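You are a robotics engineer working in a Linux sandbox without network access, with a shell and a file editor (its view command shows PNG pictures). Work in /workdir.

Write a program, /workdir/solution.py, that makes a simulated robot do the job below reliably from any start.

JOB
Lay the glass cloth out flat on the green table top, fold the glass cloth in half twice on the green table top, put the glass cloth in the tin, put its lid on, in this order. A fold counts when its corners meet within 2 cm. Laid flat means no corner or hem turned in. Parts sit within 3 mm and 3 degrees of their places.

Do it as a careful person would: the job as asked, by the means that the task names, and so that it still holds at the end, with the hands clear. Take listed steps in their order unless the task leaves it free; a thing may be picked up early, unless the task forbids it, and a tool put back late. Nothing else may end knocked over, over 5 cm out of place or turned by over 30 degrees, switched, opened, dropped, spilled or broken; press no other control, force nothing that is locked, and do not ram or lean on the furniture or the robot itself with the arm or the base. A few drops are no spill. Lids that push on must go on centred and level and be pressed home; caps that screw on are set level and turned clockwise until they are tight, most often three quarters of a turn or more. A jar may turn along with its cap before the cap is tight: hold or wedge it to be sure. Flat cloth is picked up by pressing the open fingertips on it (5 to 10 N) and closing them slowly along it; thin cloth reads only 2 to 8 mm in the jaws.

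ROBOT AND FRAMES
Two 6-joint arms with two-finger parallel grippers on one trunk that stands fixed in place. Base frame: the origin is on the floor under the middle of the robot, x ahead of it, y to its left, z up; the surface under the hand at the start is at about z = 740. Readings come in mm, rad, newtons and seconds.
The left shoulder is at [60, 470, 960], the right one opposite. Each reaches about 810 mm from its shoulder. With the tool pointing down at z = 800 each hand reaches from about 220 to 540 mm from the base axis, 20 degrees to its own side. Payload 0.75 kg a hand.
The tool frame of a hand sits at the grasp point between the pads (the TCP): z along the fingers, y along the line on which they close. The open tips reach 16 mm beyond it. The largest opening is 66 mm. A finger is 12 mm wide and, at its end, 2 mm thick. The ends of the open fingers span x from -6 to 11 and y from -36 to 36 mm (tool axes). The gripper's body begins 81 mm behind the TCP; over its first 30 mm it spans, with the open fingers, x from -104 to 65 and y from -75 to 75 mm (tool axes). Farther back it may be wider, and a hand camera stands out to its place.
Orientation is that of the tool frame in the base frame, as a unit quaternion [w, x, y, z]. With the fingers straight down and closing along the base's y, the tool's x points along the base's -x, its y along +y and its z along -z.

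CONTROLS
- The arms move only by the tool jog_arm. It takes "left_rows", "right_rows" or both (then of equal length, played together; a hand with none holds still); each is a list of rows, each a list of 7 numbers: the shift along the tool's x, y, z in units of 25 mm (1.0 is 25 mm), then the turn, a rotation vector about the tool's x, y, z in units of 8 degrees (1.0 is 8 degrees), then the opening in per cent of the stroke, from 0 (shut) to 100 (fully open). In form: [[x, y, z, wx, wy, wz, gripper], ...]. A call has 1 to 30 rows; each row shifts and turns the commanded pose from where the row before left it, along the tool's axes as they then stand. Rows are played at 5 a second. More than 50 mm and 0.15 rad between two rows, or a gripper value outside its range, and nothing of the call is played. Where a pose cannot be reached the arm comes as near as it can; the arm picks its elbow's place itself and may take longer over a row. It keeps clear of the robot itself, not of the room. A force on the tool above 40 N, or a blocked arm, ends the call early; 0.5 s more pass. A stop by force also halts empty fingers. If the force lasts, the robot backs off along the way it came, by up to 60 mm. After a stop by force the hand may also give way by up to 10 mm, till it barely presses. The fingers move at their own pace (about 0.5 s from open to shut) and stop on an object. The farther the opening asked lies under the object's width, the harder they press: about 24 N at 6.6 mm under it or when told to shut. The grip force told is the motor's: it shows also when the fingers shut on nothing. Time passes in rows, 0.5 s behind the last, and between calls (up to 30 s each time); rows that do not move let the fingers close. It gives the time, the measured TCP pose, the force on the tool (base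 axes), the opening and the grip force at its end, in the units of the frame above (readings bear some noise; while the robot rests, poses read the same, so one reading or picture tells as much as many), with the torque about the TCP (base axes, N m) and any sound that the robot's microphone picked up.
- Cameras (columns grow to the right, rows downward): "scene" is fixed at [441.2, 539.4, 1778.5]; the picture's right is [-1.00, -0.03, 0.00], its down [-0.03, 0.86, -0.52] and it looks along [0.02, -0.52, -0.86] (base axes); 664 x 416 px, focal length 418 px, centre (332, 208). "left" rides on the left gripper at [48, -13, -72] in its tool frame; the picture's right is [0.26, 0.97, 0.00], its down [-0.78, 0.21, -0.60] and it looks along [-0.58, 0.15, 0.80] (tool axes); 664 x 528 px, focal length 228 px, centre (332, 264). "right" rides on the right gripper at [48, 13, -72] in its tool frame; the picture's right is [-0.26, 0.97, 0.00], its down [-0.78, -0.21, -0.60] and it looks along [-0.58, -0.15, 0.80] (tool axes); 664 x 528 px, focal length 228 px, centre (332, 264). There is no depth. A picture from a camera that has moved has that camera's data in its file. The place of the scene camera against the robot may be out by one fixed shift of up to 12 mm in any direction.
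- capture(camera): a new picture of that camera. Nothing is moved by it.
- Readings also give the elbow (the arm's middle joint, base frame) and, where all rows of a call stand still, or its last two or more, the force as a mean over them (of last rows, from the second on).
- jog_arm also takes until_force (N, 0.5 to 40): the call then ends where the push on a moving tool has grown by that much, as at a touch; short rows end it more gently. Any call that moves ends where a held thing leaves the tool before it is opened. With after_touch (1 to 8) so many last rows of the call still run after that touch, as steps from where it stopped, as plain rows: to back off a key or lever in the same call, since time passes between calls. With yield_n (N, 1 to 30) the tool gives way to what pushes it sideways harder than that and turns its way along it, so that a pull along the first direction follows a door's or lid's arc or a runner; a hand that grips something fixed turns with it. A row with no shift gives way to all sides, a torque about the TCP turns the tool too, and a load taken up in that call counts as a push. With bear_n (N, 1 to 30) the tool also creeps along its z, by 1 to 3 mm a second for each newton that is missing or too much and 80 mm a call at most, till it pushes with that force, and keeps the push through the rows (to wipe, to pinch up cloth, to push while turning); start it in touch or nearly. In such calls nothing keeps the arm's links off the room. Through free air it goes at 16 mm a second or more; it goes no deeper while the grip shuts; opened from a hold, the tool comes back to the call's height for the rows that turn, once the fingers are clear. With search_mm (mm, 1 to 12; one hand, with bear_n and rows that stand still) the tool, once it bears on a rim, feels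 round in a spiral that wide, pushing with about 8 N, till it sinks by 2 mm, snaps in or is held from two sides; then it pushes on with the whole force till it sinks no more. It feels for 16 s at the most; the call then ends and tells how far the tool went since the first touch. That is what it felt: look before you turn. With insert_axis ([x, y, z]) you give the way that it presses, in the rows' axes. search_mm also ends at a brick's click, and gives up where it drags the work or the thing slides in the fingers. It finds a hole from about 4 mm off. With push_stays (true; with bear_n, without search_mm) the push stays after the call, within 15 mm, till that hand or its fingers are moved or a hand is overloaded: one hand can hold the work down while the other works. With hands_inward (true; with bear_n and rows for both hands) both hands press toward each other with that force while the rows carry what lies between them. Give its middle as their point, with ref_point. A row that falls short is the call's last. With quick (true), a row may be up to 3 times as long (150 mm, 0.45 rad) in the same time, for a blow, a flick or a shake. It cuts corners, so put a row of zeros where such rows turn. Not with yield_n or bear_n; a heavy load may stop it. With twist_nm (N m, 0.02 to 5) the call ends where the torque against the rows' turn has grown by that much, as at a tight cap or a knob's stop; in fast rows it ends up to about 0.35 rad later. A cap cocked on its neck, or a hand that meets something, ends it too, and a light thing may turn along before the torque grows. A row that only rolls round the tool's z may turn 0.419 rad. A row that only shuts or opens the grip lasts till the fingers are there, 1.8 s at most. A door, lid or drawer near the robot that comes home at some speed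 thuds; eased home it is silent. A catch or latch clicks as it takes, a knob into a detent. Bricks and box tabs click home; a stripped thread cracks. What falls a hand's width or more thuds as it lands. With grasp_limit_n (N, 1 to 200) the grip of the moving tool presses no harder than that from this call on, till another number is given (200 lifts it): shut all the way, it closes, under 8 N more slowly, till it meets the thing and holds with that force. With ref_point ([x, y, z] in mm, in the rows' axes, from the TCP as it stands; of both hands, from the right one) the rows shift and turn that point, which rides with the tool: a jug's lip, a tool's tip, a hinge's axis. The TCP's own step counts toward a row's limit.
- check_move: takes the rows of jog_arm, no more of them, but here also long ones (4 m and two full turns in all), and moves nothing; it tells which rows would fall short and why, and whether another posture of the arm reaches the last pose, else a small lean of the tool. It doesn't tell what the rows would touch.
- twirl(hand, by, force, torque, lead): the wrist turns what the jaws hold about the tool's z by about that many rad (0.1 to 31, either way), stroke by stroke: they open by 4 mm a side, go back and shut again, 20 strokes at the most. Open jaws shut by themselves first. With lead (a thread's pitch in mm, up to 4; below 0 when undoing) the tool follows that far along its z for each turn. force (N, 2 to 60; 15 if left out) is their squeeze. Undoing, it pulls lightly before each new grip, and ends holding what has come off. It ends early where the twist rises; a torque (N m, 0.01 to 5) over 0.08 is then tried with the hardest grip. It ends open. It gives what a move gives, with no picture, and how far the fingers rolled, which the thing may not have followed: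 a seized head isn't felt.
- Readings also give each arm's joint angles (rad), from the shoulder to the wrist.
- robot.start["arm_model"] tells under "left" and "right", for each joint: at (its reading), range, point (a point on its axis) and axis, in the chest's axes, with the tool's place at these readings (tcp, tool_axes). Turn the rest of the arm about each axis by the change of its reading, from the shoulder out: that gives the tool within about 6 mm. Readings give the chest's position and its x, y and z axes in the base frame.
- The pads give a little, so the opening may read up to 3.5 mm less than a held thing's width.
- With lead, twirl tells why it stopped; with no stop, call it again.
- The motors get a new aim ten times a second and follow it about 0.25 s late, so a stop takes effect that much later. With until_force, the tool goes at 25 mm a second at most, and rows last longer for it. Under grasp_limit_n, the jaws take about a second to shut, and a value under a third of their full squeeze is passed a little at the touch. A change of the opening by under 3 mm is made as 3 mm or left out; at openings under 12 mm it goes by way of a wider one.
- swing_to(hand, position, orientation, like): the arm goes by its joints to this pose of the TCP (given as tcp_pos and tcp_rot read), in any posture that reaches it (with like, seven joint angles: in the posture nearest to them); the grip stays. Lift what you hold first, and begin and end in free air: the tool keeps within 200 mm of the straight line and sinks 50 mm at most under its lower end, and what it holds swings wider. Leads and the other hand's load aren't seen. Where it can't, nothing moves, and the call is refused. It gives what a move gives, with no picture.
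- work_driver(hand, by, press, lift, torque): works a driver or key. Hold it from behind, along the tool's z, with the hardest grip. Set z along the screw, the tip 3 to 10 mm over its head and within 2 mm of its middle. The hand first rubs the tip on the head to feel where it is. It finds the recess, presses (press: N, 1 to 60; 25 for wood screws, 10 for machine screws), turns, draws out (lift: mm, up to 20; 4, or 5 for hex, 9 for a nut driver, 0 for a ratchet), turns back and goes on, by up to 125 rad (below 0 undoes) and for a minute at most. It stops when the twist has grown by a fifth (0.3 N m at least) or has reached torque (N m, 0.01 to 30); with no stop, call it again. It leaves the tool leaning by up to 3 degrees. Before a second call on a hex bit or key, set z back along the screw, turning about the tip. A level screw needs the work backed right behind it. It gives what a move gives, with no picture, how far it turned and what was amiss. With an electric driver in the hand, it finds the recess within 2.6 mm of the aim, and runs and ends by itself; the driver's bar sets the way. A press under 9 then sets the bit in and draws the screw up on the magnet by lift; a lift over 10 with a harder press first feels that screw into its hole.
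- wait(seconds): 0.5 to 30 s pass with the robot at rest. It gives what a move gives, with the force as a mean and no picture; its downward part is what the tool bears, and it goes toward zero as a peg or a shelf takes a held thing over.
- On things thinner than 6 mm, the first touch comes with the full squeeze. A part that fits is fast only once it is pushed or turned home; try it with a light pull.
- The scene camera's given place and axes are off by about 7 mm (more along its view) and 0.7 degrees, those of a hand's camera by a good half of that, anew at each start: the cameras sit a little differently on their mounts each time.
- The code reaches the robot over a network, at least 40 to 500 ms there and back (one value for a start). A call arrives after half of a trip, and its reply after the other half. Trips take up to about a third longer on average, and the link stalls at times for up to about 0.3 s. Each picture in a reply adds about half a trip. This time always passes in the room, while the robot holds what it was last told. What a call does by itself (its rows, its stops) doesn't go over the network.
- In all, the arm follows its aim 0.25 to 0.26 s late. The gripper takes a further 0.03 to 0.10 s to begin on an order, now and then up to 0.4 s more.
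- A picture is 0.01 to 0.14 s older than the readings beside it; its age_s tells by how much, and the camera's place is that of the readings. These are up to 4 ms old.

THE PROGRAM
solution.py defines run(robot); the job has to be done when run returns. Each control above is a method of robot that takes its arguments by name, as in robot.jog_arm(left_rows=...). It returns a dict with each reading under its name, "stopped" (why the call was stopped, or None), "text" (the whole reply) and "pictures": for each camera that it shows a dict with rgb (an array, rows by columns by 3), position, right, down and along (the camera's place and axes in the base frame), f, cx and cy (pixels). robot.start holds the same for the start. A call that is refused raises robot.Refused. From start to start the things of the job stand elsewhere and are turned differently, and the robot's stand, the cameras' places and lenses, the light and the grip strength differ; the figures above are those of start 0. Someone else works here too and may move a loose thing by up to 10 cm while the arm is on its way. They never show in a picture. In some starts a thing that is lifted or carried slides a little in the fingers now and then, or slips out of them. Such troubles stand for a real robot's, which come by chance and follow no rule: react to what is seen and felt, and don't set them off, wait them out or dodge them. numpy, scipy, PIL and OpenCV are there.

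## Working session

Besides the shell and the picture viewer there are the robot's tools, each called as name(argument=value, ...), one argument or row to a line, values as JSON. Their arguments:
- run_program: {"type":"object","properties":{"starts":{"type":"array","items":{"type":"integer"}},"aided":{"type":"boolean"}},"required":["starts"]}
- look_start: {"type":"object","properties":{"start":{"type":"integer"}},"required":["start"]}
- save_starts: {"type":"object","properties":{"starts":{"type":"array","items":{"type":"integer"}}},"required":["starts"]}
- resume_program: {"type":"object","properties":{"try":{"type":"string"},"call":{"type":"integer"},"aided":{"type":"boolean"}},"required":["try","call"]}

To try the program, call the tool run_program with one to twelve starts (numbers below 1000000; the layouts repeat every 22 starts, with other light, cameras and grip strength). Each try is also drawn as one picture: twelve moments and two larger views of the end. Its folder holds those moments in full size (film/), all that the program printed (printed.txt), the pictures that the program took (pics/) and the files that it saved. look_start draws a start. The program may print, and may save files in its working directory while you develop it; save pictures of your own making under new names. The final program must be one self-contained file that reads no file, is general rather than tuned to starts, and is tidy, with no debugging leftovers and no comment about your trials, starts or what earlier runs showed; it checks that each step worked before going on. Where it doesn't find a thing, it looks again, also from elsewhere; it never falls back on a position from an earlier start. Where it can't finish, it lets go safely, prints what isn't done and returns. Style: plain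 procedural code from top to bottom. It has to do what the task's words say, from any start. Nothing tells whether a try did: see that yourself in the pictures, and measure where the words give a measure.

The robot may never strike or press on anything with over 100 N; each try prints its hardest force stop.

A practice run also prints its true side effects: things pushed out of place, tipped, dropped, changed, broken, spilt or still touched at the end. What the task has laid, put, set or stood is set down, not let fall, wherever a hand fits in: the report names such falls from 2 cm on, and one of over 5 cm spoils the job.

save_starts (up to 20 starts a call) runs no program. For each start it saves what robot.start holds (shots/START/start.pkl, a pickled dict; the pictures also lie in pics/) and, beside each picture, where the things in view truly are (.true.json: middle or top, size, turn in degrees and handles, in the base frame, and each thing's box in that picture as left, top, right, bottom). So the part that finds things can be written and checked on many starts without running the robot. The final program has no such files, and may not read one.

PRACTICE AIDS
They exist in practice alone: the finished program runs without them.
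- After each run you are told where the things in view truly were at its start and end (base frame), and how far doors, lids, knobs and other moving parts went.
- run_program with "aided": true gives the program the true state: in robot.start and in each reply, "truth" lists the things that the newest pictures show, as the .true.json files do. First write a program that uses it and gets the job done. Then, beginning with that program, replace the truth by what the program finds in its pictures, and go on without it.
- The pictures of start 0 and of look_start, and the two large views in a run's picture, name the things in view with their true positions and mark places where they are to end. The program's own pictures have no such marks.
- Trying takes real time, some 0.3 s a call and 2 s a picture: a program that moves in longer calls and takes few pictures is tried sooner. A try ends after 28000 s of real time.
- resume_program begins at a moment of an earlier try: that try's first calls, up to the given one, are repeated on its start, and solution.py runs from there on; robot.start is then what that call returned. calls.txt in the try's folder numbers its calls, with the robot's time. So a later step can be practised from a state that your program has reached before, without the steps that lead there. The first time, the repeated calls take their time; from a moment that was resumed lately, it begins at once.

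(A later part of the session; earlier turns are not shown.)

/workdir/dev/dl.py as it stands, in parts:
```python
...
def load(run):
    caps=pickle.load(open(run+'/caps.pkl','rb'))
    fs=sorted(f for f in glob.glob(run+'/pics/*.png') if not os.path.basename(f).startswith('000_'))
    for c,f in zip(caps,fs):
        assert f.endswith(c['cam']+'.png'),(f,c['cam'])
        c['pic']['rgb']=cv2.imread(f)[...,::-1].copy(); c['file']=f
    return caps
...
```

```bash
cd /workdir; cat dev/e4.py; cat dev/dl.py; cat dev/m.py; cat dev/c2.py; cat dev/c4.py; cat dev/c5.py
```

```text
def run(robot):
    init(robot)
    lid=thing(robot.start,'tin lid'); tin=thing(robot.start,'tin')
    k=np.array(lid['centre']); t=np.array(tin['centre'])
    for d,tl,dy in ((400,0,0),(300,0,60),(300,0,-60),(400,20,0),(330,35,30),(330,35,-30),(280,0,0)):
        move({'left':(*look_pose('left',k,d,tl,az('left',k)+dy),100),'right':(*look_pose('right',t,d,tl,az('right',t)+dy),100)},speed=250,hold=1)
        cap('left','lid'); cap('right','tin')
    for h,o,T,own in (('left','right',t,'tin'),('right','left',k,'lid')):
        move({o:([200,SH[o][1]*1.2,1100],tool_R(0,20),100)},speed=250)
        for d,tl,dy in ((450,50,0),(420,40,0),(450,50,20)):
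            p,R=look_pose(h,T,d,tl,az(h,T)+dy)
            if reach_ok(h,p,R):
                move({h:([300,SH[h][1]*.3,1050],None,100)},speed=250) if d==450 and dy==0 else 0
                move({h:(p,R,100)},speed=250,hold=1); cap(h,own)
import pickle,glob,cv2,numpy as np,json,os
from scipy.spatial.transform import Rotation as Rot
def load(run):
    caps=pickle.load(open(run+'/caps.pkl','rb'))
    fs=sorted(f for f in glob.glob(run+'/pics/*.png') if not os.path.basename(f).startswith('000_'))
    for c,f in zip(caps,fs):
        assert f.endswith(c['cam']+'.png'),(f,c['cam'])
        c['pic']['rgb']=cv2.imread(f)[...,::-1].copy(); c['file']=f
    return caps
def camR(p): return np.array([p['right'],p['down'],p['along']]).T
def proj(p,X):
    q=(np.atleast_2d(X)-p['position'])@camR(p); return q[:,:2]/q[:,2:]*p['f']+[p['cx'],p['cy']]
def thing(c,name):
    for t in c['truth']:
        if t['name']==name and 'centre' in t: return t
def grid(ims,cols,out):
    H=max(i.shape[0] for i in ims);W=max(i.shape[1] for i in ims)
    M=np.zeros(((len(ims)+cols-1)//cols*H,cols*W,3),np.uint8)
    for k,im in enumerate(ims): M[k//cols*H:k//cols*H+im.shape[0],k%cols*W:k%cols*W+im.shape[1]]=im
    cv2.imwrite('/workdir/view/'+out+'.png',M[...,::-1])
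def rough_cloth(rgb):
    f=cv2.GaussianBlur(rgb.astype(np.float32),(0,0),0.8)+4
    L=np.log(f); g=L[...,1]-(L[...,0]+L[...,2])/2; b=L[...,2]-L[...,0]
    gm=np.median(g[g>0.18]); v=np.median(f[...,1][g>0.18])
    return ((g<gm*.5)&(b<0.3)&(f.max(2)>0.5*v)).astype(np.uint8)
import sys,cv2,numpy as np,glob
# montage: out cols scale files...
out,cols,sc=sys.argv[1],int(sys.argv[2]),float(sys.argv[3])
ims=[]
for f in sys.argv[4:]:
    crop=None
    if '@' in f: f,c=f.split('@'); crop=[int(x) for x in c.split(',')]
    im=cv2.imread(f)
    if crop: im=im[crop[1]:crop[3],crop[0]:crop[2]]
    im=cv2.resize(im,None,fx=sc,fy=sc,interpolation=cv2.INTER_AREA if sc<1 else cv2.INTER_CUBIC)
    cv2.putText(im,f.split('/')[-1][:-4],(3,12),0,.42,(0,255,255),1)
    ims.append(im)
H=max(i.shape[0] for i in ims);W=max(i.shape[1] for i in ims)
rows=(len(ims)+cols-1)//cols
M=np.zeros((rows*H,cols*W,3),np.uint8)
for k,im in enumerate(ims): M[k//cols*H:k//cols*H+im.shape[0],k%cols*W:k%cols*W+im.shape[1]]=im
cv2.imwrite('/workdir/view/'+out+'.png',M)
from dl import *
from scipy.optimize import least_squares
from scipy.ndimage import map_coordinates
def classes(rgb):
    f=cv2.GaussianBlur(rgb.astype(np.float32),(0,0),0.7); L=np.log(f+6)
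    g=L[...,1]-(L[...,0]+L[...,2])/2; b=L[...,2]-L[...,0]
    t=(g>.14)&(f[...,1]>70); g0,b0,v0=(np.median(x[t]) for x in (g,b,f[...,1]))
    green=(g>g0-.11)&(f[...,1]>.25*v0)
    blue=~green&(b>b0+.17)&(f[...,2]>.25*v0)
    white=~green&(b<b0+.1)&(f.max(2)>.55*v0)
    return f,green,blue,white
def blue_edge(f,green,m):
    c=max(cv2.findContours(m.astype(np.uint8),cv2.RETR_EXTERNAL,cv2.CHAIN_APPROX_NONE)[0],key=len)[:,0].astype(float)
    t=np.roll(c,-4,0)-np.roll(c,4,0); n=np.c_[-t[:,1],t[:,0]]/(np.linalg.norm(t,axis=1)[:,None]+1e-9)
    s=np.arange(-3,4.01,.5); P=c[:,None]+s[None,:,None]*n[:,None]
    D=map_coordinates(f[...,2]-f[...,1],[P[...,1],P[...,0]],order=1,mode='nearest')
    ok=map_coordinates(green.astype(float),[P[:,-1,1],P[:,-1,0]],order=0)>.5
    a,b=D[:,:2].mean(1),D[:,-2:].mean(1); ok&=a-b>15
    fr=np.clip((D-b[:,None])/(a-b+1e-6)[:,None],0,1).sum(1)*.5-3.25
    return (c+fr[:,None]*n)[ok]+0.5
def hull_dist(V,P):
    h=cv2.convexHull(V.astype(np.float32),returnPoints=False)[:,0]; H=V[h]
    e=np.roll(H,-1,0)-H; n=np.c_[e[:,1],-e[:,0]]/np.linalg.norm(e,axis=1)[:,None]
    return (P@n.T-(n*H).sum(1)).max(1)
def box(c,yaw,half,z0,z1,rad=0):
    a=np.radians(yaw); R=np.array([[np.cos(a),-np.sin(a)],[np.sin(a),np.cos(a)]])
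    q=[(half-rad*.6,half),(half,half-rad*.6)] if rad else [(half,half)]
    P=np.array([[sx*x,sy*y] for x,y in q for sx in(1,-1) for sy in(1,-1)])@R.T+c[:2]
    return np.array([[*p,z] for p in P for z in (z0,z1)])
def moved(p,x):
    R=Rot.from_rotvec(np.radians(x[3:])).as_matrix()
    q=dict(p); q['position']=np.array(p['position'])+x[:3]
    for k in('right','down','along'): q[k]=R@np.array(p[k])
    return q
def edges(c,V):
    f,green,blue,white=classes(c['pic']['rgb'])
    n,lab,st,ce=cv2.connectedComponentsWithStats(blue.astype(np.uint8)); u=proj(c['pic'],V.mean(0))[0]
    k=min([k for k in range(1,n) if st[k,4]>1200],key=lambda k:np.linalg.norm(ce[k]-u))
    return blue_edge(f,green,lab==k)
if __name__=='__main__':
  np.set_printoptions(suppress=True,linewidth=200)
  ALL=[]
  for s in range(22):
    run=glob.glob(f'/workdir/runs/00[56]_start{s}')[0]; C=load(run); out=[]
    for c in (C[0],C[3],C[1],C[6]):
        t=thing(C[2],'tin lid' if c['cam']=='left' else 'tin')
        V=box(t['centre'],t['yaw'],114,749,752) if c['cam']=='left' else box(t['centre'],t['yaw'],113,740,790,6)
        P=edges(c,V)
        r=least_squares(lambda x:np.r_[hull_dist(proj(moved(c['pic'],x),V),P),x[:3]/60],np.zeros(6),loss='soft_l1',f_scale=.5)
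        x=r.x; tcp=np.array(c['read'][c['cam']+'_tcp_pos']); 
        d=x[:3]+Rot.from_rotvec(np.radians(x[3:])).apply(tcp-c['pic']['position'])-(tcp-c['pic']['position'])
        a=np.arctan2(tcp[1]-(470 if c['cam']=='left' else -470),tcp[0]-60); Z=Rot.from_euler('z',-a)
        ALL.append(np.r_[Z.apply(d),Z.apply(x[3:])])
        out.append('%3.0f %3.0f %3.0f /%4.1f %4.1f %4.1f (%.2f)'%(*ALL[-1],np.median(abs(r.fun))))
    if s<12: print(s,' | '.join(out))
  A=np.array(ALL).reshape(22,4,6); print(np.round(A.mean(0),1)); print(np.round(A.std(0),1)); print(np.round((A[:,0]-A[:,1]).std(0),1),np.round((A[:,2]-A[:,3]).std(0),1))
from c2 import *
import sys
sys.path.insert(0,'/workdir/dev'); from lib0 import ik,qR
TX=6
def tips(c):
    h=c['cam']; p=np.array(c['read'][h+'_tcp_pos']); R=qR(c['read'][h+'_tcp_rot']); w=c['read'][h+'_grip_width']
    f,green,blue,white=classes(c['pic']['rgb']); V=f.max(2)
    out=[]
    X=np.array([p+R@[TX,y,16] for y in (w/2+.5,-w/2-.5)])
    U=proj(c['pic'],X)
    for u,o in zip(U,U[::-1]):
        x0,y0=(u-32).astype(int); v=V[y0:y0+65,x0:x0+65]
        lo,hi=np.percentile(v,[6,65])
        win=(v<(lo+hi)/2).astype(np.uint8); n,lab,st,_=cv2.connectedComponentsWithStats(win)
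        if n<2 or lo>.6*hi: return None
        m=lab==1+np.argmax(st[1:,4])
        ys,xs=np.nonzero(m); k=np.argmax(.6*np.sign(o[0]-u[0])*xs-ys); out.append([xs[k]+x0+.5,ys[k]+y0+.5])
        if min(xs[k],ys[k],64-xs[k])<3: return None
    out=np.array(out)
    r=least_squares(lambda x:(proj(c['pic'],X-R@x)-out).ravel(),np.zeros(3))
    return r.x if abs(r.fun).max()<2 else None
def mount(C,h):
    m=[tips(c) for c in C if c['cam']==h]; m=np.array([x for x in m if x is not None]); return m
if __name__=='__main__':
  np.set_printoptions(suppress=True,linewidth=200)
  A={'left':[],'right':[]}
  for s in range(22):
    C=load(glob.glob(f'/workdir/runs/00[56]_start{s}')[0])
    for h in A:
        m=mount(C,h); A[h].append(np.r_[np.median(m,0),np.ptp(m,axis=0),len(m)])
  for h in A: print(h,np.round(np.mean(A[h],0),1),np.round(np.std(A[h],0),1),np.round(np.max(A[h],0),1))
  for s in (1,6,8):
    C=load(f'/workdir/runs/007_start{s}'); T={t['name']:t for t in json.load(open(f'/workdir/shots/{s}/pics/000_scene.true.json'))['things']}
    for h in ('left','right')[:2 if s!=8 else 1]:
      mo=np.median(mount(C,h),0); print(s,h,np.round(mo,1))
      for c in C:
        if c['cam']!=h: continue
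        t=T['tin lid' if c['tag']=='lid' else 'tin']
        V=box(t['centre'],t['yaw'],114,749,752) if c['tag']=='lid' else box(t['centre'],t['yaw'],113,740,790,6)
        tcp=np.array(c['read'][h+'_tcp_pos']); R=qR(c['read'][h+'_tcp_rot']); c['pic']['position']=c['pic']['position']+R@mo
        P=edges(c,V)
        r=least_squares(lambda x:np.r_[hull_dist(proj(moved(c['pic'],x),V),P),x[:3]/60],np.zeros(6),loss='soft_l1',f_scale=.5)
        x=r.x; d=x[:3]+Rot.from_rotvec(np.radians(x[3:])).apply(tcp-c['pic']['position'])-(tcp-c['pic']['position'])
        q=ik(h,tcp,R); Z=Rot.from_euler('z',-q[0])
        fa=Rot.from_euler('ZY',[q[0],q[2]+q[1]-np.pi/2]).apply([1,0,0]); a6=np.cross(fa,R[:,2]); a6/=np.linalg.norm(a6)
        print('   q',np.round(np.degrees(q[:5])).astype(int),'d %3.0f %3.0f %3.0f r %4.1f %4.1f %4.1f'%(*Z.apply(d),*Z.apply(x[3:])),'wrist',np.round(np.linalg.solve(np.c_[fa,a6,R[:,2]],x[3:]),1))
from c4 import *
from lib0 import SH
def axes(h,p,R):
    q=ik(h,p,R); w=p-200*R[:,2]; t=np.array([-np.sin(q[0]),np.cos(q[0]),0])
    fa=Rot.from_euler('ZY',[q[0],q[2]+q[1]-np.pi/2]).apply([1,0,0]); a6=np.cross(fa,R[:,2]); a6/=np.linalg.norm(a6)
    return [(np.array([0,0,1.]),SH[h]),(t,SH[h]),(t,w-300*fa),(fa,w),(a6,w),(R[:,2],w)]
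def warp(ax,x):
    A=np.eye(3); b=np.zeros(3)
    for (a,o),d in list(zip(ax,x))[::-1]:
        E=Rot.from_rotvec(np.radians(d)*a).as_matrix(); A=E@A; b=E@(b-o)+o
    return A,b
def wpic(p,A,b):
    q=dict(p); q['position']=A@p['position']+b
    for k in('right','down','along'): q[k]=A@np.array(p[k])
    return q
np.set_printoptions(suppress=True,linewidth=200)
for s in (1,6,8):
    C=load(f'/workdir/runs/007_start{s}'); T={t['name']:t for t in json.load(open(f'/workdir/shots/{s}/pics/000_scene.true.json'))['things']}
    for h in ('left','right'):
      mo=np.median(mount(C,h),0)-[-2.6,0,0]; D=[]
      for c in C:
        if c['cam']!=h: continue
        t=T['tin lid' if c['tag']=='lid' else 'tin']
        V=box(t['centre'],t['yaw'],114,749,752) if c['tag']=='lid' else box(t['centre'],t['yaw'],113,740,790,6)
        tcp=np.array(c['read'][h+'_tcp_pos']); R=qR(c['read'][h+'_tcp_rot']); c['pic']['position']=c['pic']['position']+R@mo
        D.append((c['pic'],V,edges(c,V)[::5],axes(h,tcp,R),tcp,R))
      def res(x,D): return [hull_dist(proj(wpic(dict(p,position=p['position']+R@x[6:9]),*warp(ax,x)),V),P) for p,V,P,ax,tcp,R in D]
      r=least_squares(lambda x:np.concatenate(res(x,D[:7])+[x[6:]*.1]),np.zeros(9),loss='soft_l1',f_scale=.5)
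      A,b=warp(D[0][3],r.x)
      print(s,h,np.round(r.x,1),'tcp',np.round(A@D[0][4]+b-D[0][4],1),[round(float(np.median(abs(e))),1) for e in res(r.x,D)])
```

View /workdir/start0/pics/000_scene.png

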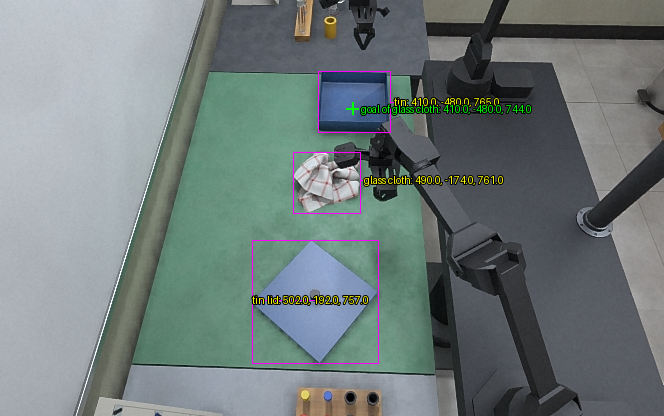

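```bash
cd /workdir; cat shots/0/pics/000_scene.true.json; python3 -c "
import pickle
s=pickle.load(open('shots/0/start.pkl','rb'))
print(s.keys()); print(s['arm_model']['left']); print(s['text'][:1500])
"; cat dev/e3.py dev/e2.py; ls runs
```

```text
{"time_s": 0.0, "things": [{"name": "glass cloth", "centre": [490.0, -174.0, 761.0], "corners": [[398.0, -264.0, 741.0], [530.0, -274.0, 751.0], [539.0, -61.0, 741.0], [401.0, -117.0, 749.0]], "top_z": 806.0, "own_corners": [[417.0, -138.0, 741.0], [398.0, -264.0, 741.0], [547.0, -149.0, 771.0], [539.0, -61.0, 741.0]], "lies_open": 0.24, "box": [293, 152, 360, 213]}, {"name": "green table top", "top": [570.0, -135.0, 740.0], "size": [980.0, 700.0], "yaw": 90.0}, {"name": "tin", "top": [410.0, -480.0, 744.0], "size": [220.0, 220.0], "yaw": -90.0}, {"name": "tin lid", "centre": [502.0, 192.0, 757.0], "size": [228.0, 228.0, 34.0], "yaw": 142.0, "tilt": 0, "foot_top_z": [740.0, 774.0], "box": [252, 240, 378, 363]}, {"name": "tin", "centre": [410.0, -480.0, 765.0], "size": [226.0, 226.0, 50.0], "yaw": -90.0, "tilt": 0, "foot_top_z": [740.0, 790.0], "box": [318, 71, 390, 132]}]}dict_keys(['stopped', 'text', 'time', 'left_tcp_pos', 'left_tcp_rot', 'left_force', 'left_ft_torque', 'left_grip_width', 'left_grip_force', 'left_joint angles', 'left_elbow', 'right_tcp_pos', 'right_tcp_rot', 'right_force', 'right_ft_torque', 'right_grip_width', 'right_grip_force', 'right_joint angles', 'right_elbow', 'chest position', 'chest axes', 'pictures', 'arm_model'])
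{'at': [1.0259, 0.90007, 0.0, 0.50196, 0.00122, 1.76697, 1.01875], 'range': [[-3.05433, 3.05433], [-1.81514, 1.22173], [0.0, 0.0], [0.03491, 3.10669], [-3.05433, 3.05433], [-1.8326, 2.19911], [-3.05433, 3.05433]], 'point': [[60.0, 470.0, -48.1], [60.0, 470.0, 0.0], [60.0, 470.0, 0.0], [201.0, 237.4, 139.8], [303.2, 68.8, 173.4], [354.3, -15.5, 190.2], [352.7, -13.2, 85.5]], 'axis': [[0.0, 0.0, -1.0], [0.8552, 0.5183, 0.0], [0.0, 0.0, 0.0], [0.8552, 0.5183, 0.0], [-0.511, 0.843, -0.1679], [0.8553, 0.5182, -0.0013], [0.0153, -0.0228, 0.9996]], 'slides': [False, False, False, False, False, False, False], 'tcp': [351.3, -11.0, -9.5], 'tool_axes': [[-0.9999, 0.0064, 0.0147], [0.0067, 0.9997, 0.0227], [-0.0145, 0.0228, -0.9996]]}
time: 0.0
left_tcp_pos: [351.4, -10.9, 950.7]
left_tcp_rot: [-0.007, 0.004, 1.0, 0.011]
left_force: [-0.6, 1.4, -0.2]
left_ft_torque: [-0.02, -0.05, 0.0]
left_grip_width: 66.1
left_grip_force: 0.1
left_joint angles: [1.026, 0.901, 0.0, 0.503, 0.002, 1.766, 1.019]
left_elbow: [201.0, 236.9, 1100.1]
right_tcp_pos: [398.5, -424.2, 1056.5]
right_tcp_rot: [-0.01, -0.001, 1.0, -0.002]
right_force: [0.4, 1.2, 0.0]
right_ft_torque: [-0.01, 0.0, 0.0]
right_grip_width: 66.1
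right_grip_force: 0.0
right_joint angles: [0.134, -0.045, 0.0, 1.635, 0.0, 1.573, 0.133]
right_elbow: [106.0, -464.1, 1261.9]
chest position: [0.1, -0.1, 959.9]
chest axes: [[1.0, 0.0, 0.0], [0.0, 1.0, 0.0], [0.0, 0.0, 1.0]]
def run(robot):
    init(robot)
    lid=thing(robot.start,'tin lid'); tin=thing(robot.start,'tin'); cen=np.array(cloth(robot.start)['centre']); cen[0]-=15
    k=np.array(lid['centre']); t=np.array(tin['centre'])
    move({'left':(*look_pose('left',k,400),100),'right':(*look_pose('right',t,400),100)},speed=250)
    cap('left','lid'); cap('right','tin'); cap('scene','free')
    move({'left':(*look_pose('left',k,260,yaw=az('left',k)+50),100),'right':(*look_pose('right',cen,340),100)},speed=250)
    cap('left','lid2'); cap('right','cloth')
    move({'left':(*look_pose('left',cen,340),100),'right':(*look_pose('right',t,260,yaw=az('right',t)-40),100)},speed=250)
    cap('left','cloth'); cap('right','tin2')
def run(robot):
    init(robot)
    oc=np.array(cloth(robot.start)['own_corners']); lid=thing(robot.start,'tin lid'); tin=thing(robot.start,'tin')
    cen=np.array(cloth(robot.start)['centre'])
    y0=tin['centre'][1]+345
    k=np.array(lid['centre']); k[2]=773
    R=tool_R(az('left',k))
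    a=az('right',cen); u=np.array([np.cos(np.radians(a)),np.sin(np.radians(a)),0])
    v=cen+[0,0,200]+u*30
    move({'left':(k+[0,0,100],R,100),'right':(v,tool_R(a,30),100)},speed=250); show('a')
    cap('right'); cap('left')
    move({'left':(k+[0,0,25],R,100)}); e=pos('left')-S['left'][0]; cap('left')
    move({'left':(k-e,R,100)},speed=80); show('knob',['left']); cap('left')
    move({'left':(None,None,0)},n=3,hold=2); show('knob',['left'])
    move({'left':(k+[0,0,30],None,0)}); show('knob',['left']); cap('left')
    dyaw=(lid['yaw']+45)%90-45
    g=np.array([450,y0+370,773.]); R2=tool_R(az('left',k)-dyaw)
    move({'left':(g+[0,0,30],R2,0)}); show('knob',['left'])
    move({'left':(g+[0,0,-3],R2,0)},speed=60); show('knob',['left'])
    move({'left':(None,None,100)},n=3)
    move({'left':(g+[0,0,120],R2,100)})
    oc=truth('start')
    p=oc[0]+10*(cen-oc[0])/np.linalg.norm(cen-oc[0]); R=tool_R(az('left',p),min_tilt('left',[p[0],p[1],741]))
    move({'right':([350,y0-250,950],tool_R(20,10),60),'left':([p[0],p[1],900],R,60)},speed=250)
    pinch('left',p,R)
    yc=y0+10
    move({'left':(S['left'][0]+[0,0,70],None,0)})
    pl=np.array([340,yc+160,830]); move({'left':(pl,tool_R(-30,20),0)}); show('drag',['left'])
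    oc=truth('one')
    p=oc[1]+10*(cen-oc[1])/np.linalg.norm(cen-oc[1]); R=tool_R(az('right',p),min_tilt('right',[p[0],p[1],741]))
    pinch('right',p,R)
    move({'right':(S['right'][0]+[0,0,70],None,0)})
    move({'left':([400,yc+140,900],tool_R(-25,30),0),'right':([400,yc-140,900],tool_R(25,30),0)}); show('both')
    move({'left':([520,yc+150,1140],tool_R(-30,55),0),'right':([520,yc-150,1140],tool_R(30,55),0)}); show('high')
    truth('high'); cap('left')
    for w in (160,170,180):
        move({'left':([520,yc+w,1140],None,0),'right':([520,yc-w,1140],None,0)},hold=2); show('wide'); truth('wide')
    w=168
    move({'left':([600,yc+w,1110],tool_R(-30,60),0),'right':([600,yc-w,1110],tool_R(30,60),0)}); show('far'); truth('far')
    move({'left':([440,yc+w,900],tool_R(-30,40),0),'right':([440,yc-w,900],tool_R(30,40),0)}); truth('mid')
    move({'left':([320,yc+w,790],tool_R(-30,20),0),'right':([320,yc-w,790],tool_R(30,20),0)}); truth('low')
    move({'left':([260,yc+w,760],tool_R(-30,20),0),'right':([260,yc-w,760],tool_R(30,20),0)}); truth('down'); show('down'); cap('left')
    move({'left':(None,None,50),'right':(None,None,50)},n=3)
    move({'left':([240,yc+w+10,820],None,50),'right':([240,yc-w-10,820],None,50)})
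    move({'left':([400,yc+w-20,1000],tool_R(-40,30),100),'right':([300,yc-w-150,1000],tool_R(20,20),100)},speed=250)
    truth('end'); cap('left'); cap('right')
003_start1
004_start1
004_start10
004_start3
004_start4
005_start0
005_start1
005_start10
005_start2
005_start3
005_start4
005_start5
005_start6
005_start7
005_start8
005_start9
006_start11
006_start12
006_start13
006_start14
006_start15
006_start16
006_start17
006_start18
006_start19
006_start20
006_start21
007_start1
007_start6
007_start8
```

```bash
cd /workdir; ls runs/004_start3 runs/004_start3/pics runs/004_start3/film | head -70; cat runs/004_start3/printed.txt | cut -c1-220
```

```text
runs/004_start3:
calls.txt
film
film.png
pics
printed.txt
solution.py

runs/004_start3/film:
00_0s.png
01_11s.png
02_13s.png
03_26s.png
04_37s.png
05_42s.png
06_44s.png
07_46s.png
08_50s.png
09_54s.png
10_60s.png
11_63s.png

runs/004_start3/pics:
000_left.json
000_left.png
000_right.json
000_right.png
000_scene.json
000_scene.png
002_right.json
002_right.png
003_left.json
003_left.png
005_left.json
005_left.png
007_left.json
007_left.png
011_left.json
011_left.png
017_scene.json
017_scene.png
023_left.json
023_left.png
028_scene.json
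028_scene.png
032_right.json
032_right.png
039_scene.json
039_scene.png
040_left.json
040_left.png
042_scene.json
042_scene.png
044_scene.json
044_scene.png
046_scene.json
046_scene.png
048_scene.json
048_scene.png
050_scene.json
050_scene.png
052_scene.json
052_scene.png
054_scene.json
054_scene.png
055_left.json
055_left.png
060_scene.json
060_scene.png
061_left.json
a              t=2.0 w=2 l p=[428.2 216.7 878.5] err=[ 0.2 -4.3  5.5] rot=[-0.8 -0.3  0.3] F=[1.3, 0.3, 2.0] g=66.1/0.1 
a              t=2.0 w=2 r p=[489.8 -56.7 959.9] err=[-0.7 -5.6 -1.1] rot=[-0.6  0.7 -0.4] F=[-4.3, -5.2, -1.1] g=66.1/0.0 
knob           t=4.5 w=8 l p=[426.5 219.  772.1] err=[ 0.  -6.4  4.9] rot=[-0.7 -0.4  0. ] F=[0.7, -0.7, 1.9] g=66.1/0.1 
knob           t=6.4 w=12 l p=[426.5 220.  771.2] err=[ 0.  -5.4  4. ] rot=[-0.9 -0.1 -0.1] F=[0.6, -0.5, 4.8] g=25.2/24.7 
knob           t=7.4 w=14 l p=[420.3 224.1 790.1] err=[ -7.7   3.1 -12.9] rot=[ 0.4  1.8 -0.2] F=[-0.8, -0.1, -6.1] g=25.2/25.3 
knob           t=8.9 w=17 l p=[446.3 331.3 794.9] err=[-3.7 -3.7 -8.1] rot=[-0.3  1.4  0.1] F=[5.0, -2.7, -4.8] g=25.2/24.6 
knob           t=10.1 w=19 l p=[449.9 330.2 772.1] err=[-0.1 -4.8  2.1] rot=[-0.9  0.1 -0. ] F=[0.3, 0.6, -1.1] g=25.2/25.0 
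start open 0.25 top 803.0 [[389, -28, 741], [388, -174, 741], [515, -68, 741], [428, 49, 741]] sides [ 86. 146. 165. 146.]
press          t=18.9 w=35 l p=[399.4 -36.1 757.8] err=[ 4.3 -8.  17. ] rot=[-1.4 -0.5  0.3] F=[-1.1, 1.8, 8.9] g=40.0/0.0 
closed         t=26.2 w=71 l p=[397.3 -39.  757.6] err=[  2.2 -10.9  16.8] rot=[-1.8 -0.7 -0.1] F=[-3.2, 3.6, 9.3] g=6.4/4.5 
drag           t=29.6 w=89 l p=[338.  130.5 825.5] err=[-2.  -4.5 -4.5] rot=[ 0.3  0.5 -0.6] F=[1.6, -4.3, -2.4] g=2.3/25.2 
one open 0.32 top 826.0 [[317, 140, 793], [317, -83, 741], [520, -36, 741], [392, 154, 749]] sides [ 88. 229. 208. 229.]
press          t=34.1 w=107 r p=[332.6 -76.1 760.9] err=[ 8.8  8.2 19.9] rot=[ 1.4 -1.5 -0.2] F=[-1.0, -1.4, 20.2] g=38.9/0.0 
closed         t=36.8 w=120 r p=[329.  -72.3 759.7] err=[ 5.2 12.  18.7] rot=[ 1.9 -1.7  0.2] F=[-2.0, -0.2, 18.1] g=0.0/15.6 
both           t=39.8 w=132 l p=[394.2 114.9 888.6] err=[ -5.8  -0.1 -11.4] rot=[ 0.9  1.2 -0.4] F=[0.0, 0.7, -2.7] g=2.3/25.5 
both           t=39.8 w=132 r p=[ 399.  -163.3  895.5] err=[-1.   1.7 -4.5] rot=[-0.7  0.3  0.3] F=[3.6, 3.1, -0.3] g=0.0/15.5 
high           t=42.3 w=143 l p=[ 517.1  124.5 1133.1] err=[-2.9 -0.5 -6.9] rot=[-0.1  1.2 -0.3] F=[-4.1, 3.1, -3.4] g=2.3/24.8 
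high           t=42.3 w=143 r p=[ 516.1 -176.4 1135.7] err=[-3.9 -1.4 -4.3] rot=[-0.   0.4 -0. ] F=[-4.6, -2.8, -2.4] g=0.0/15.0 
high open 0.1 top 1141.0 [[519, 125, 1094], [535, 144, 836], [594, 69, 741], [491, 150, 850]] sides [247. 259. 135. 170.]
wide           t=43.8 w=150 l p=[ 520.9  131.4 1130.7] err=[ 0.9 -3.6 -9.3] rot=[-0.   1.4 -0.1] F=[4.5, -4.4, 2.0] g=2.3/25.0 
wide           t=43.8 w=150 r p=[ 520.  -182.5 1134.4] err=[ 0.   2.5 -5.6] rot=[-0.1  0.6  0.1] F=[4.4, 3.8, 0.7] g=0.0/15.1 
wide open 0.11 top 1139.0 [[522, 132, 1091], [523, 144, 832], [587, 78, 741], [493, 165, 848]] sides [247. 259. 129. 167.]
wide           t=45.0 w=155 l p=[ 520.9  142.4 1131. ] err=[ 0.9 -2.6 -9. ] rot=[-0.1  1.5 -0.3] F=[4.8, -5.6, 0.8] g=2.3/24.9 
wide           t=45.0 w=155 r p=[ 520.6 -192.8 1133.3] err=[ 0.6  2.2 -6.7] rot=[-0.2  0.8  0.1] F=[4.7, 4.1, 2.6] g=0.0/15.6 
wide open 0.1 top 1139.0 [[522, 142, 1091], [530, 158, 833], [587, 78, 741], [491, 171, 849]] sides [246. 259. 135. 172.]
wide           t=46.3 w=158 l p=[ 521.   152.3 1130.8] err=[ 1.  -2.7 -9.2] rot=[-0.   1.4 -0.1] F=[5.0, -5.2, 2.5] g=2.3/24.9 
wide           t=46.3 w=158 r p=[ 520.3 -202.9 1133. ] err=[ 0.3  2.1 -7. ] rot=[-0.2  0.8  0.1] F=[4.8, 3.9, 2.7] g=0.0/15.1 
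wide open 0.11 top 1138.0 [[522, 152, 1091], [530, 168, 832], [586, 80, 741], [498, 179, 846]] sides [248. 260. 138. 169.]
far            t=47.6 w=164 l p=[ 595.7  143.5 1103.6] err=[-4.3  0.5 -6.4] rot=[-0.   1.4 -0.2] F=[-5.4, 2.8, -2.7] g=2.3/24.8 
far            t=47.6 w=164 r p=[ 595.6 -194.  1105.9] err=[-4.4 -1.  -4.1] rot=[-0.1  0.9 -0.1] F=[-5.2, -1.7, -2.1] g=0.0/15.9 
far open 0.11 top 1112.0 [[600, 141, 1064], [597, 170, 808], [595, 73, 741], [643, 171, 817]] sides [253. 258. 118. 133.]
mid open 0.23 top 911.0 [[433, 143, 867], [574, 170, 746], [595, 74, 741], [607, 199, 741]] sides [222. 188.  98. 126.]
low open 0.3 top 796.0 [[303, 144, 761], [567, 175, 747], [569, 72, 741], [610, 187, 741]] sides [311. 266. 103. 122.]
down open 0.31 top 773.0 [[254, 153, 741], [517, 182, 744], [517, 76, 741], [562, 189, 741]] sides [310. 265. 106. 122.]
down           t=53.5 w=196 l p=[265.6 138.9 765. ] err=[ 5.6 -4.1  5. ] rot=[-0.9 -0.5  0.4] F=[1.3, -0.8, 1.4] g=2.3/24.5 
down           t=53.5 w=196 r p=[ 266.6 -190.3  764.3] err=[6.6 2.7 4.3] rot=[ 0.6 -1.1 -0.3] F=[0.7, -0.1, 1.7] g=0.0/15.7 
end open 0.31 top 773.0 [[250, 147, 741], [517, 182, 743], [517, 76, 741], [563, 189, 741]] sides [316. 269. 106. 122.]
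```

```bash
cd /workdir; python3 dev/m.py heaps 6 0.55 $(for s in 0 1 2 3 4 5 6 7 8 9 10; do ls runs/005_start$s/pics/*right.png | sed -n 3p | sed 's/$/@130,0,530,300/'; done) $(for s in 11 12 13 14 15 16 17 18 19 20 21; do ls runs/006_start$s/pics/*right.png | sed -n 3p| sed 's/$/@130,0,530,300/'; done); ls runs/005_start0/pics
```

```text
000_left.json
000_left.png
000_right.json
000_right.png
000_scene.json
000_scene.png
002_left.json
002_left.png
003_right.json
003_right.png
004_scene.json
004_scene.png
006_left.json
006_left.png
007_right.json
007_right.png
009_left.json
009_left.png
010_right.json
010_right.png
```

View /workdir/view/heaps.png

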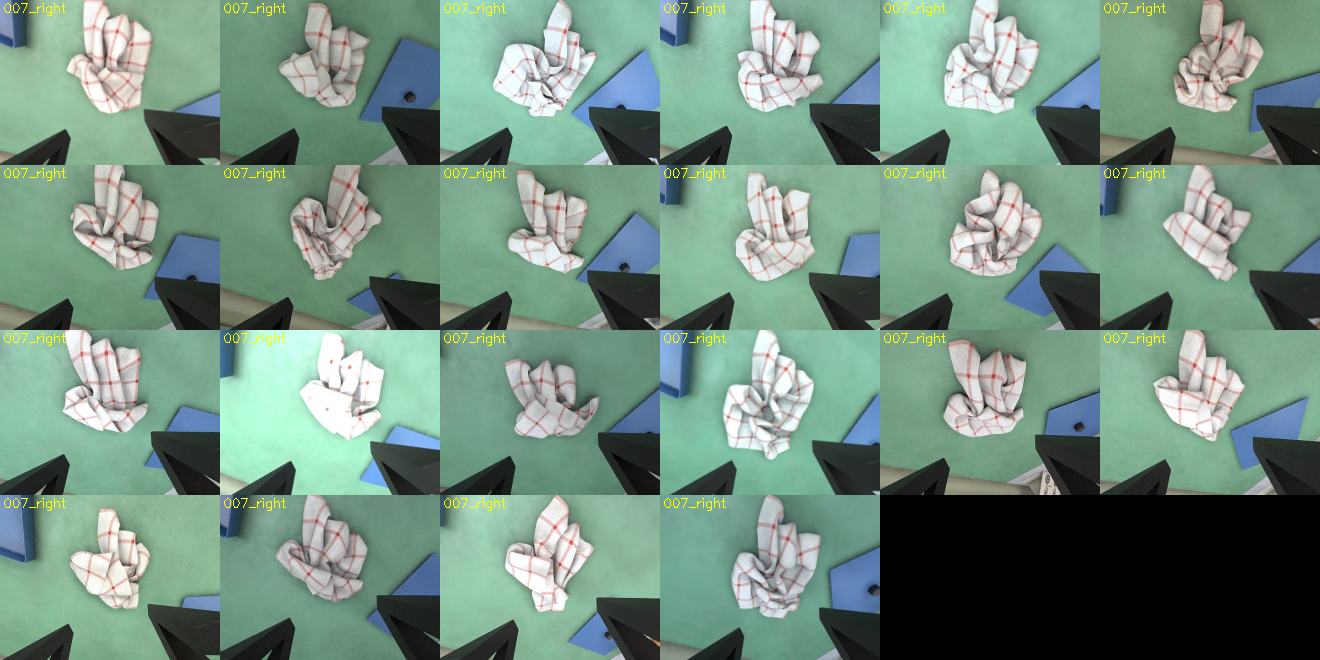

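```bash
cd /workdir; python3 - <<'E'
import pickle,json,numpy as np
for s in range(22):
    st=pickle.load(open(f'shots/{s}/start.pkl','rb'))
    T=json.load(open(f'shots/{s}/pics/000_scene.true.json'))['things']
    g={t['name']:t for t in T}
    print(s,'y0',g['green table top']['top'][1:],'lid',g['tin lid']['centre'][:2],g['tin lid']['yaw'],'cl',g['glass cloth']['centre'][:2],'ch',st['chest position'],st['arm_model']['left']['point'][1],'cam',np.round(st['pictures']['scene']['position']).astype(int).tolist(),np.round(st['left_tcp_pos']).astype(int).tolist(),np.round(st['right_tcp_pos']).astype(int).tolist())
E
```

```text
0 y0 [-135.0, 740.0] lid [502.0, 192.0] 142.0 cl [490.0, -174.0] ch [0.1, -0.1, 959.9] [60.0, 470.0, 0.0] cam [441, 539, 1778] [351, -11, 951] [398, -424, 1056]
1 y0 [-35.0, 740.0] lid [396.0, 251.0] 18.0 cl [470.0, -3.0] ch [-0.2, 0.0, 960.0] [60.0, 470.0, 0.0] cam [764, 590, 1769] [339, 98, 1028] [360, -211, 1009]
2 y0 [-35.0, 740.0] lid [443.0, 275.0] 82.0 cl [484.0, 13.0] ch [-0.1, -0.0, 959.9] [60.0, 470.0, 0.0] cam [755, 1093, 1766] [338, 101, 995] [388, -251, 1013]
3 y0 [-35.0, 740.0] lid [428.0, 221.0] 176.0 cl [469.0, -72.0] ch [-0.0, 0.1, 959.8] [60.0, 470.0, 0.0] cam [706, -913, 1526] [276, 90, 1078] [390, -240, 985]
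4 y0 [-35.0, 740.0] lid [438.0, 262.0] -104.0 cl [493.0, -51.0] ch [-0.0, -0.1, 960.1] [60.0, 470.0, 0.0] cam [345, 1131, 1722] [284, 56, 1070] [439, -316, 976]
5 y0 [65.0, 740.0] lid [559.0, 361.0] 133.0 cl [574.0, 64.0] ch [-0.0, 0.0, 959.9] [60.0, 470.0, 0.0] cam [413, 952, 1516] [271, 103, 1065] [277, -84, 1076]
6 y0 [-35.0, 740.0] lid [450.0, 277.0] -157.0 cl [465.0, -1.0] ch [-0.0, -0.0, 960.1] [60.0, 470.0, 0.0] cam [807, 572, 1768] [344, 80, 1001] [330, -257, 1046]
7 y0 [65.0, 740.0] lid [597.0, 414.0] -2.0 cl [530.0, 42.0] ch [0.0, 0.1, 960.0] [60.0, 470.0, 0.0] cam [550, -818, 1536] [327, 135, 1055] [334, -113, 1001]
8 y0 [65.0, 740.0] lid [465.0, 334.0] 6.0 cl [520.0, 64.0] ch [-0.2, -0.1, 960.0] [60.0, 470.0, 0.0] cam [809, 930, 1501] [324, 143, 1040] [326, -137, 1010]
9 y0 [-135.0, 740.0] lid [408.0, 161.0] -57.0 cl [476.0, -150.0] ch [0.0, -0.1, 960.0] [60.0, 470.0, 0.0] cam [615, -1270, 1807] [287, 40, 1081] [343, -334, 1041]
10 y0 [-35.0, 740.0] lid [529.0, 247.0] -1.0 cl [487.0, -16.0] ch [-0.1, -0.0, 960.0] [60.0, 470.0, 0.0] cam [785, -718, 1717] [339, 100, 1028] [372, -282, 1020]
11 y0 [-35.0, 740.0] lid [400.0, 277.0] 177.0 cl [445.0, -68.0] ch [0.0, -0.0, 960.1] [60.0, 470.0, 0.0] cam [775, 706, 1667] [348, 61, 1025] [366, -199, 1010]
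12 y0 [-35.0, 740.0] lid [475.0, 291.0] 106.0 cl [476.0, -39.0] ch [-0.1, -0.2, 960.1] [60.0, 470.0, 0.0] cam [770, 696, 1677] [342, 86, 1018] [357, -216, 981]
13 y0 [-85.0, 740.0] lid [461.0, 222.0] 17.0 cl [418.0, -74.0] ch [0.1, 0.1, 959.8] [60.0, 470.0, 0.0] cam [776, 690, 1639] [350, 46, 1001] [454, -354, 998]Traceback (most recent call last):
  File "<stdin>", line 6, in <module>
KeyError: 'green table top'
```

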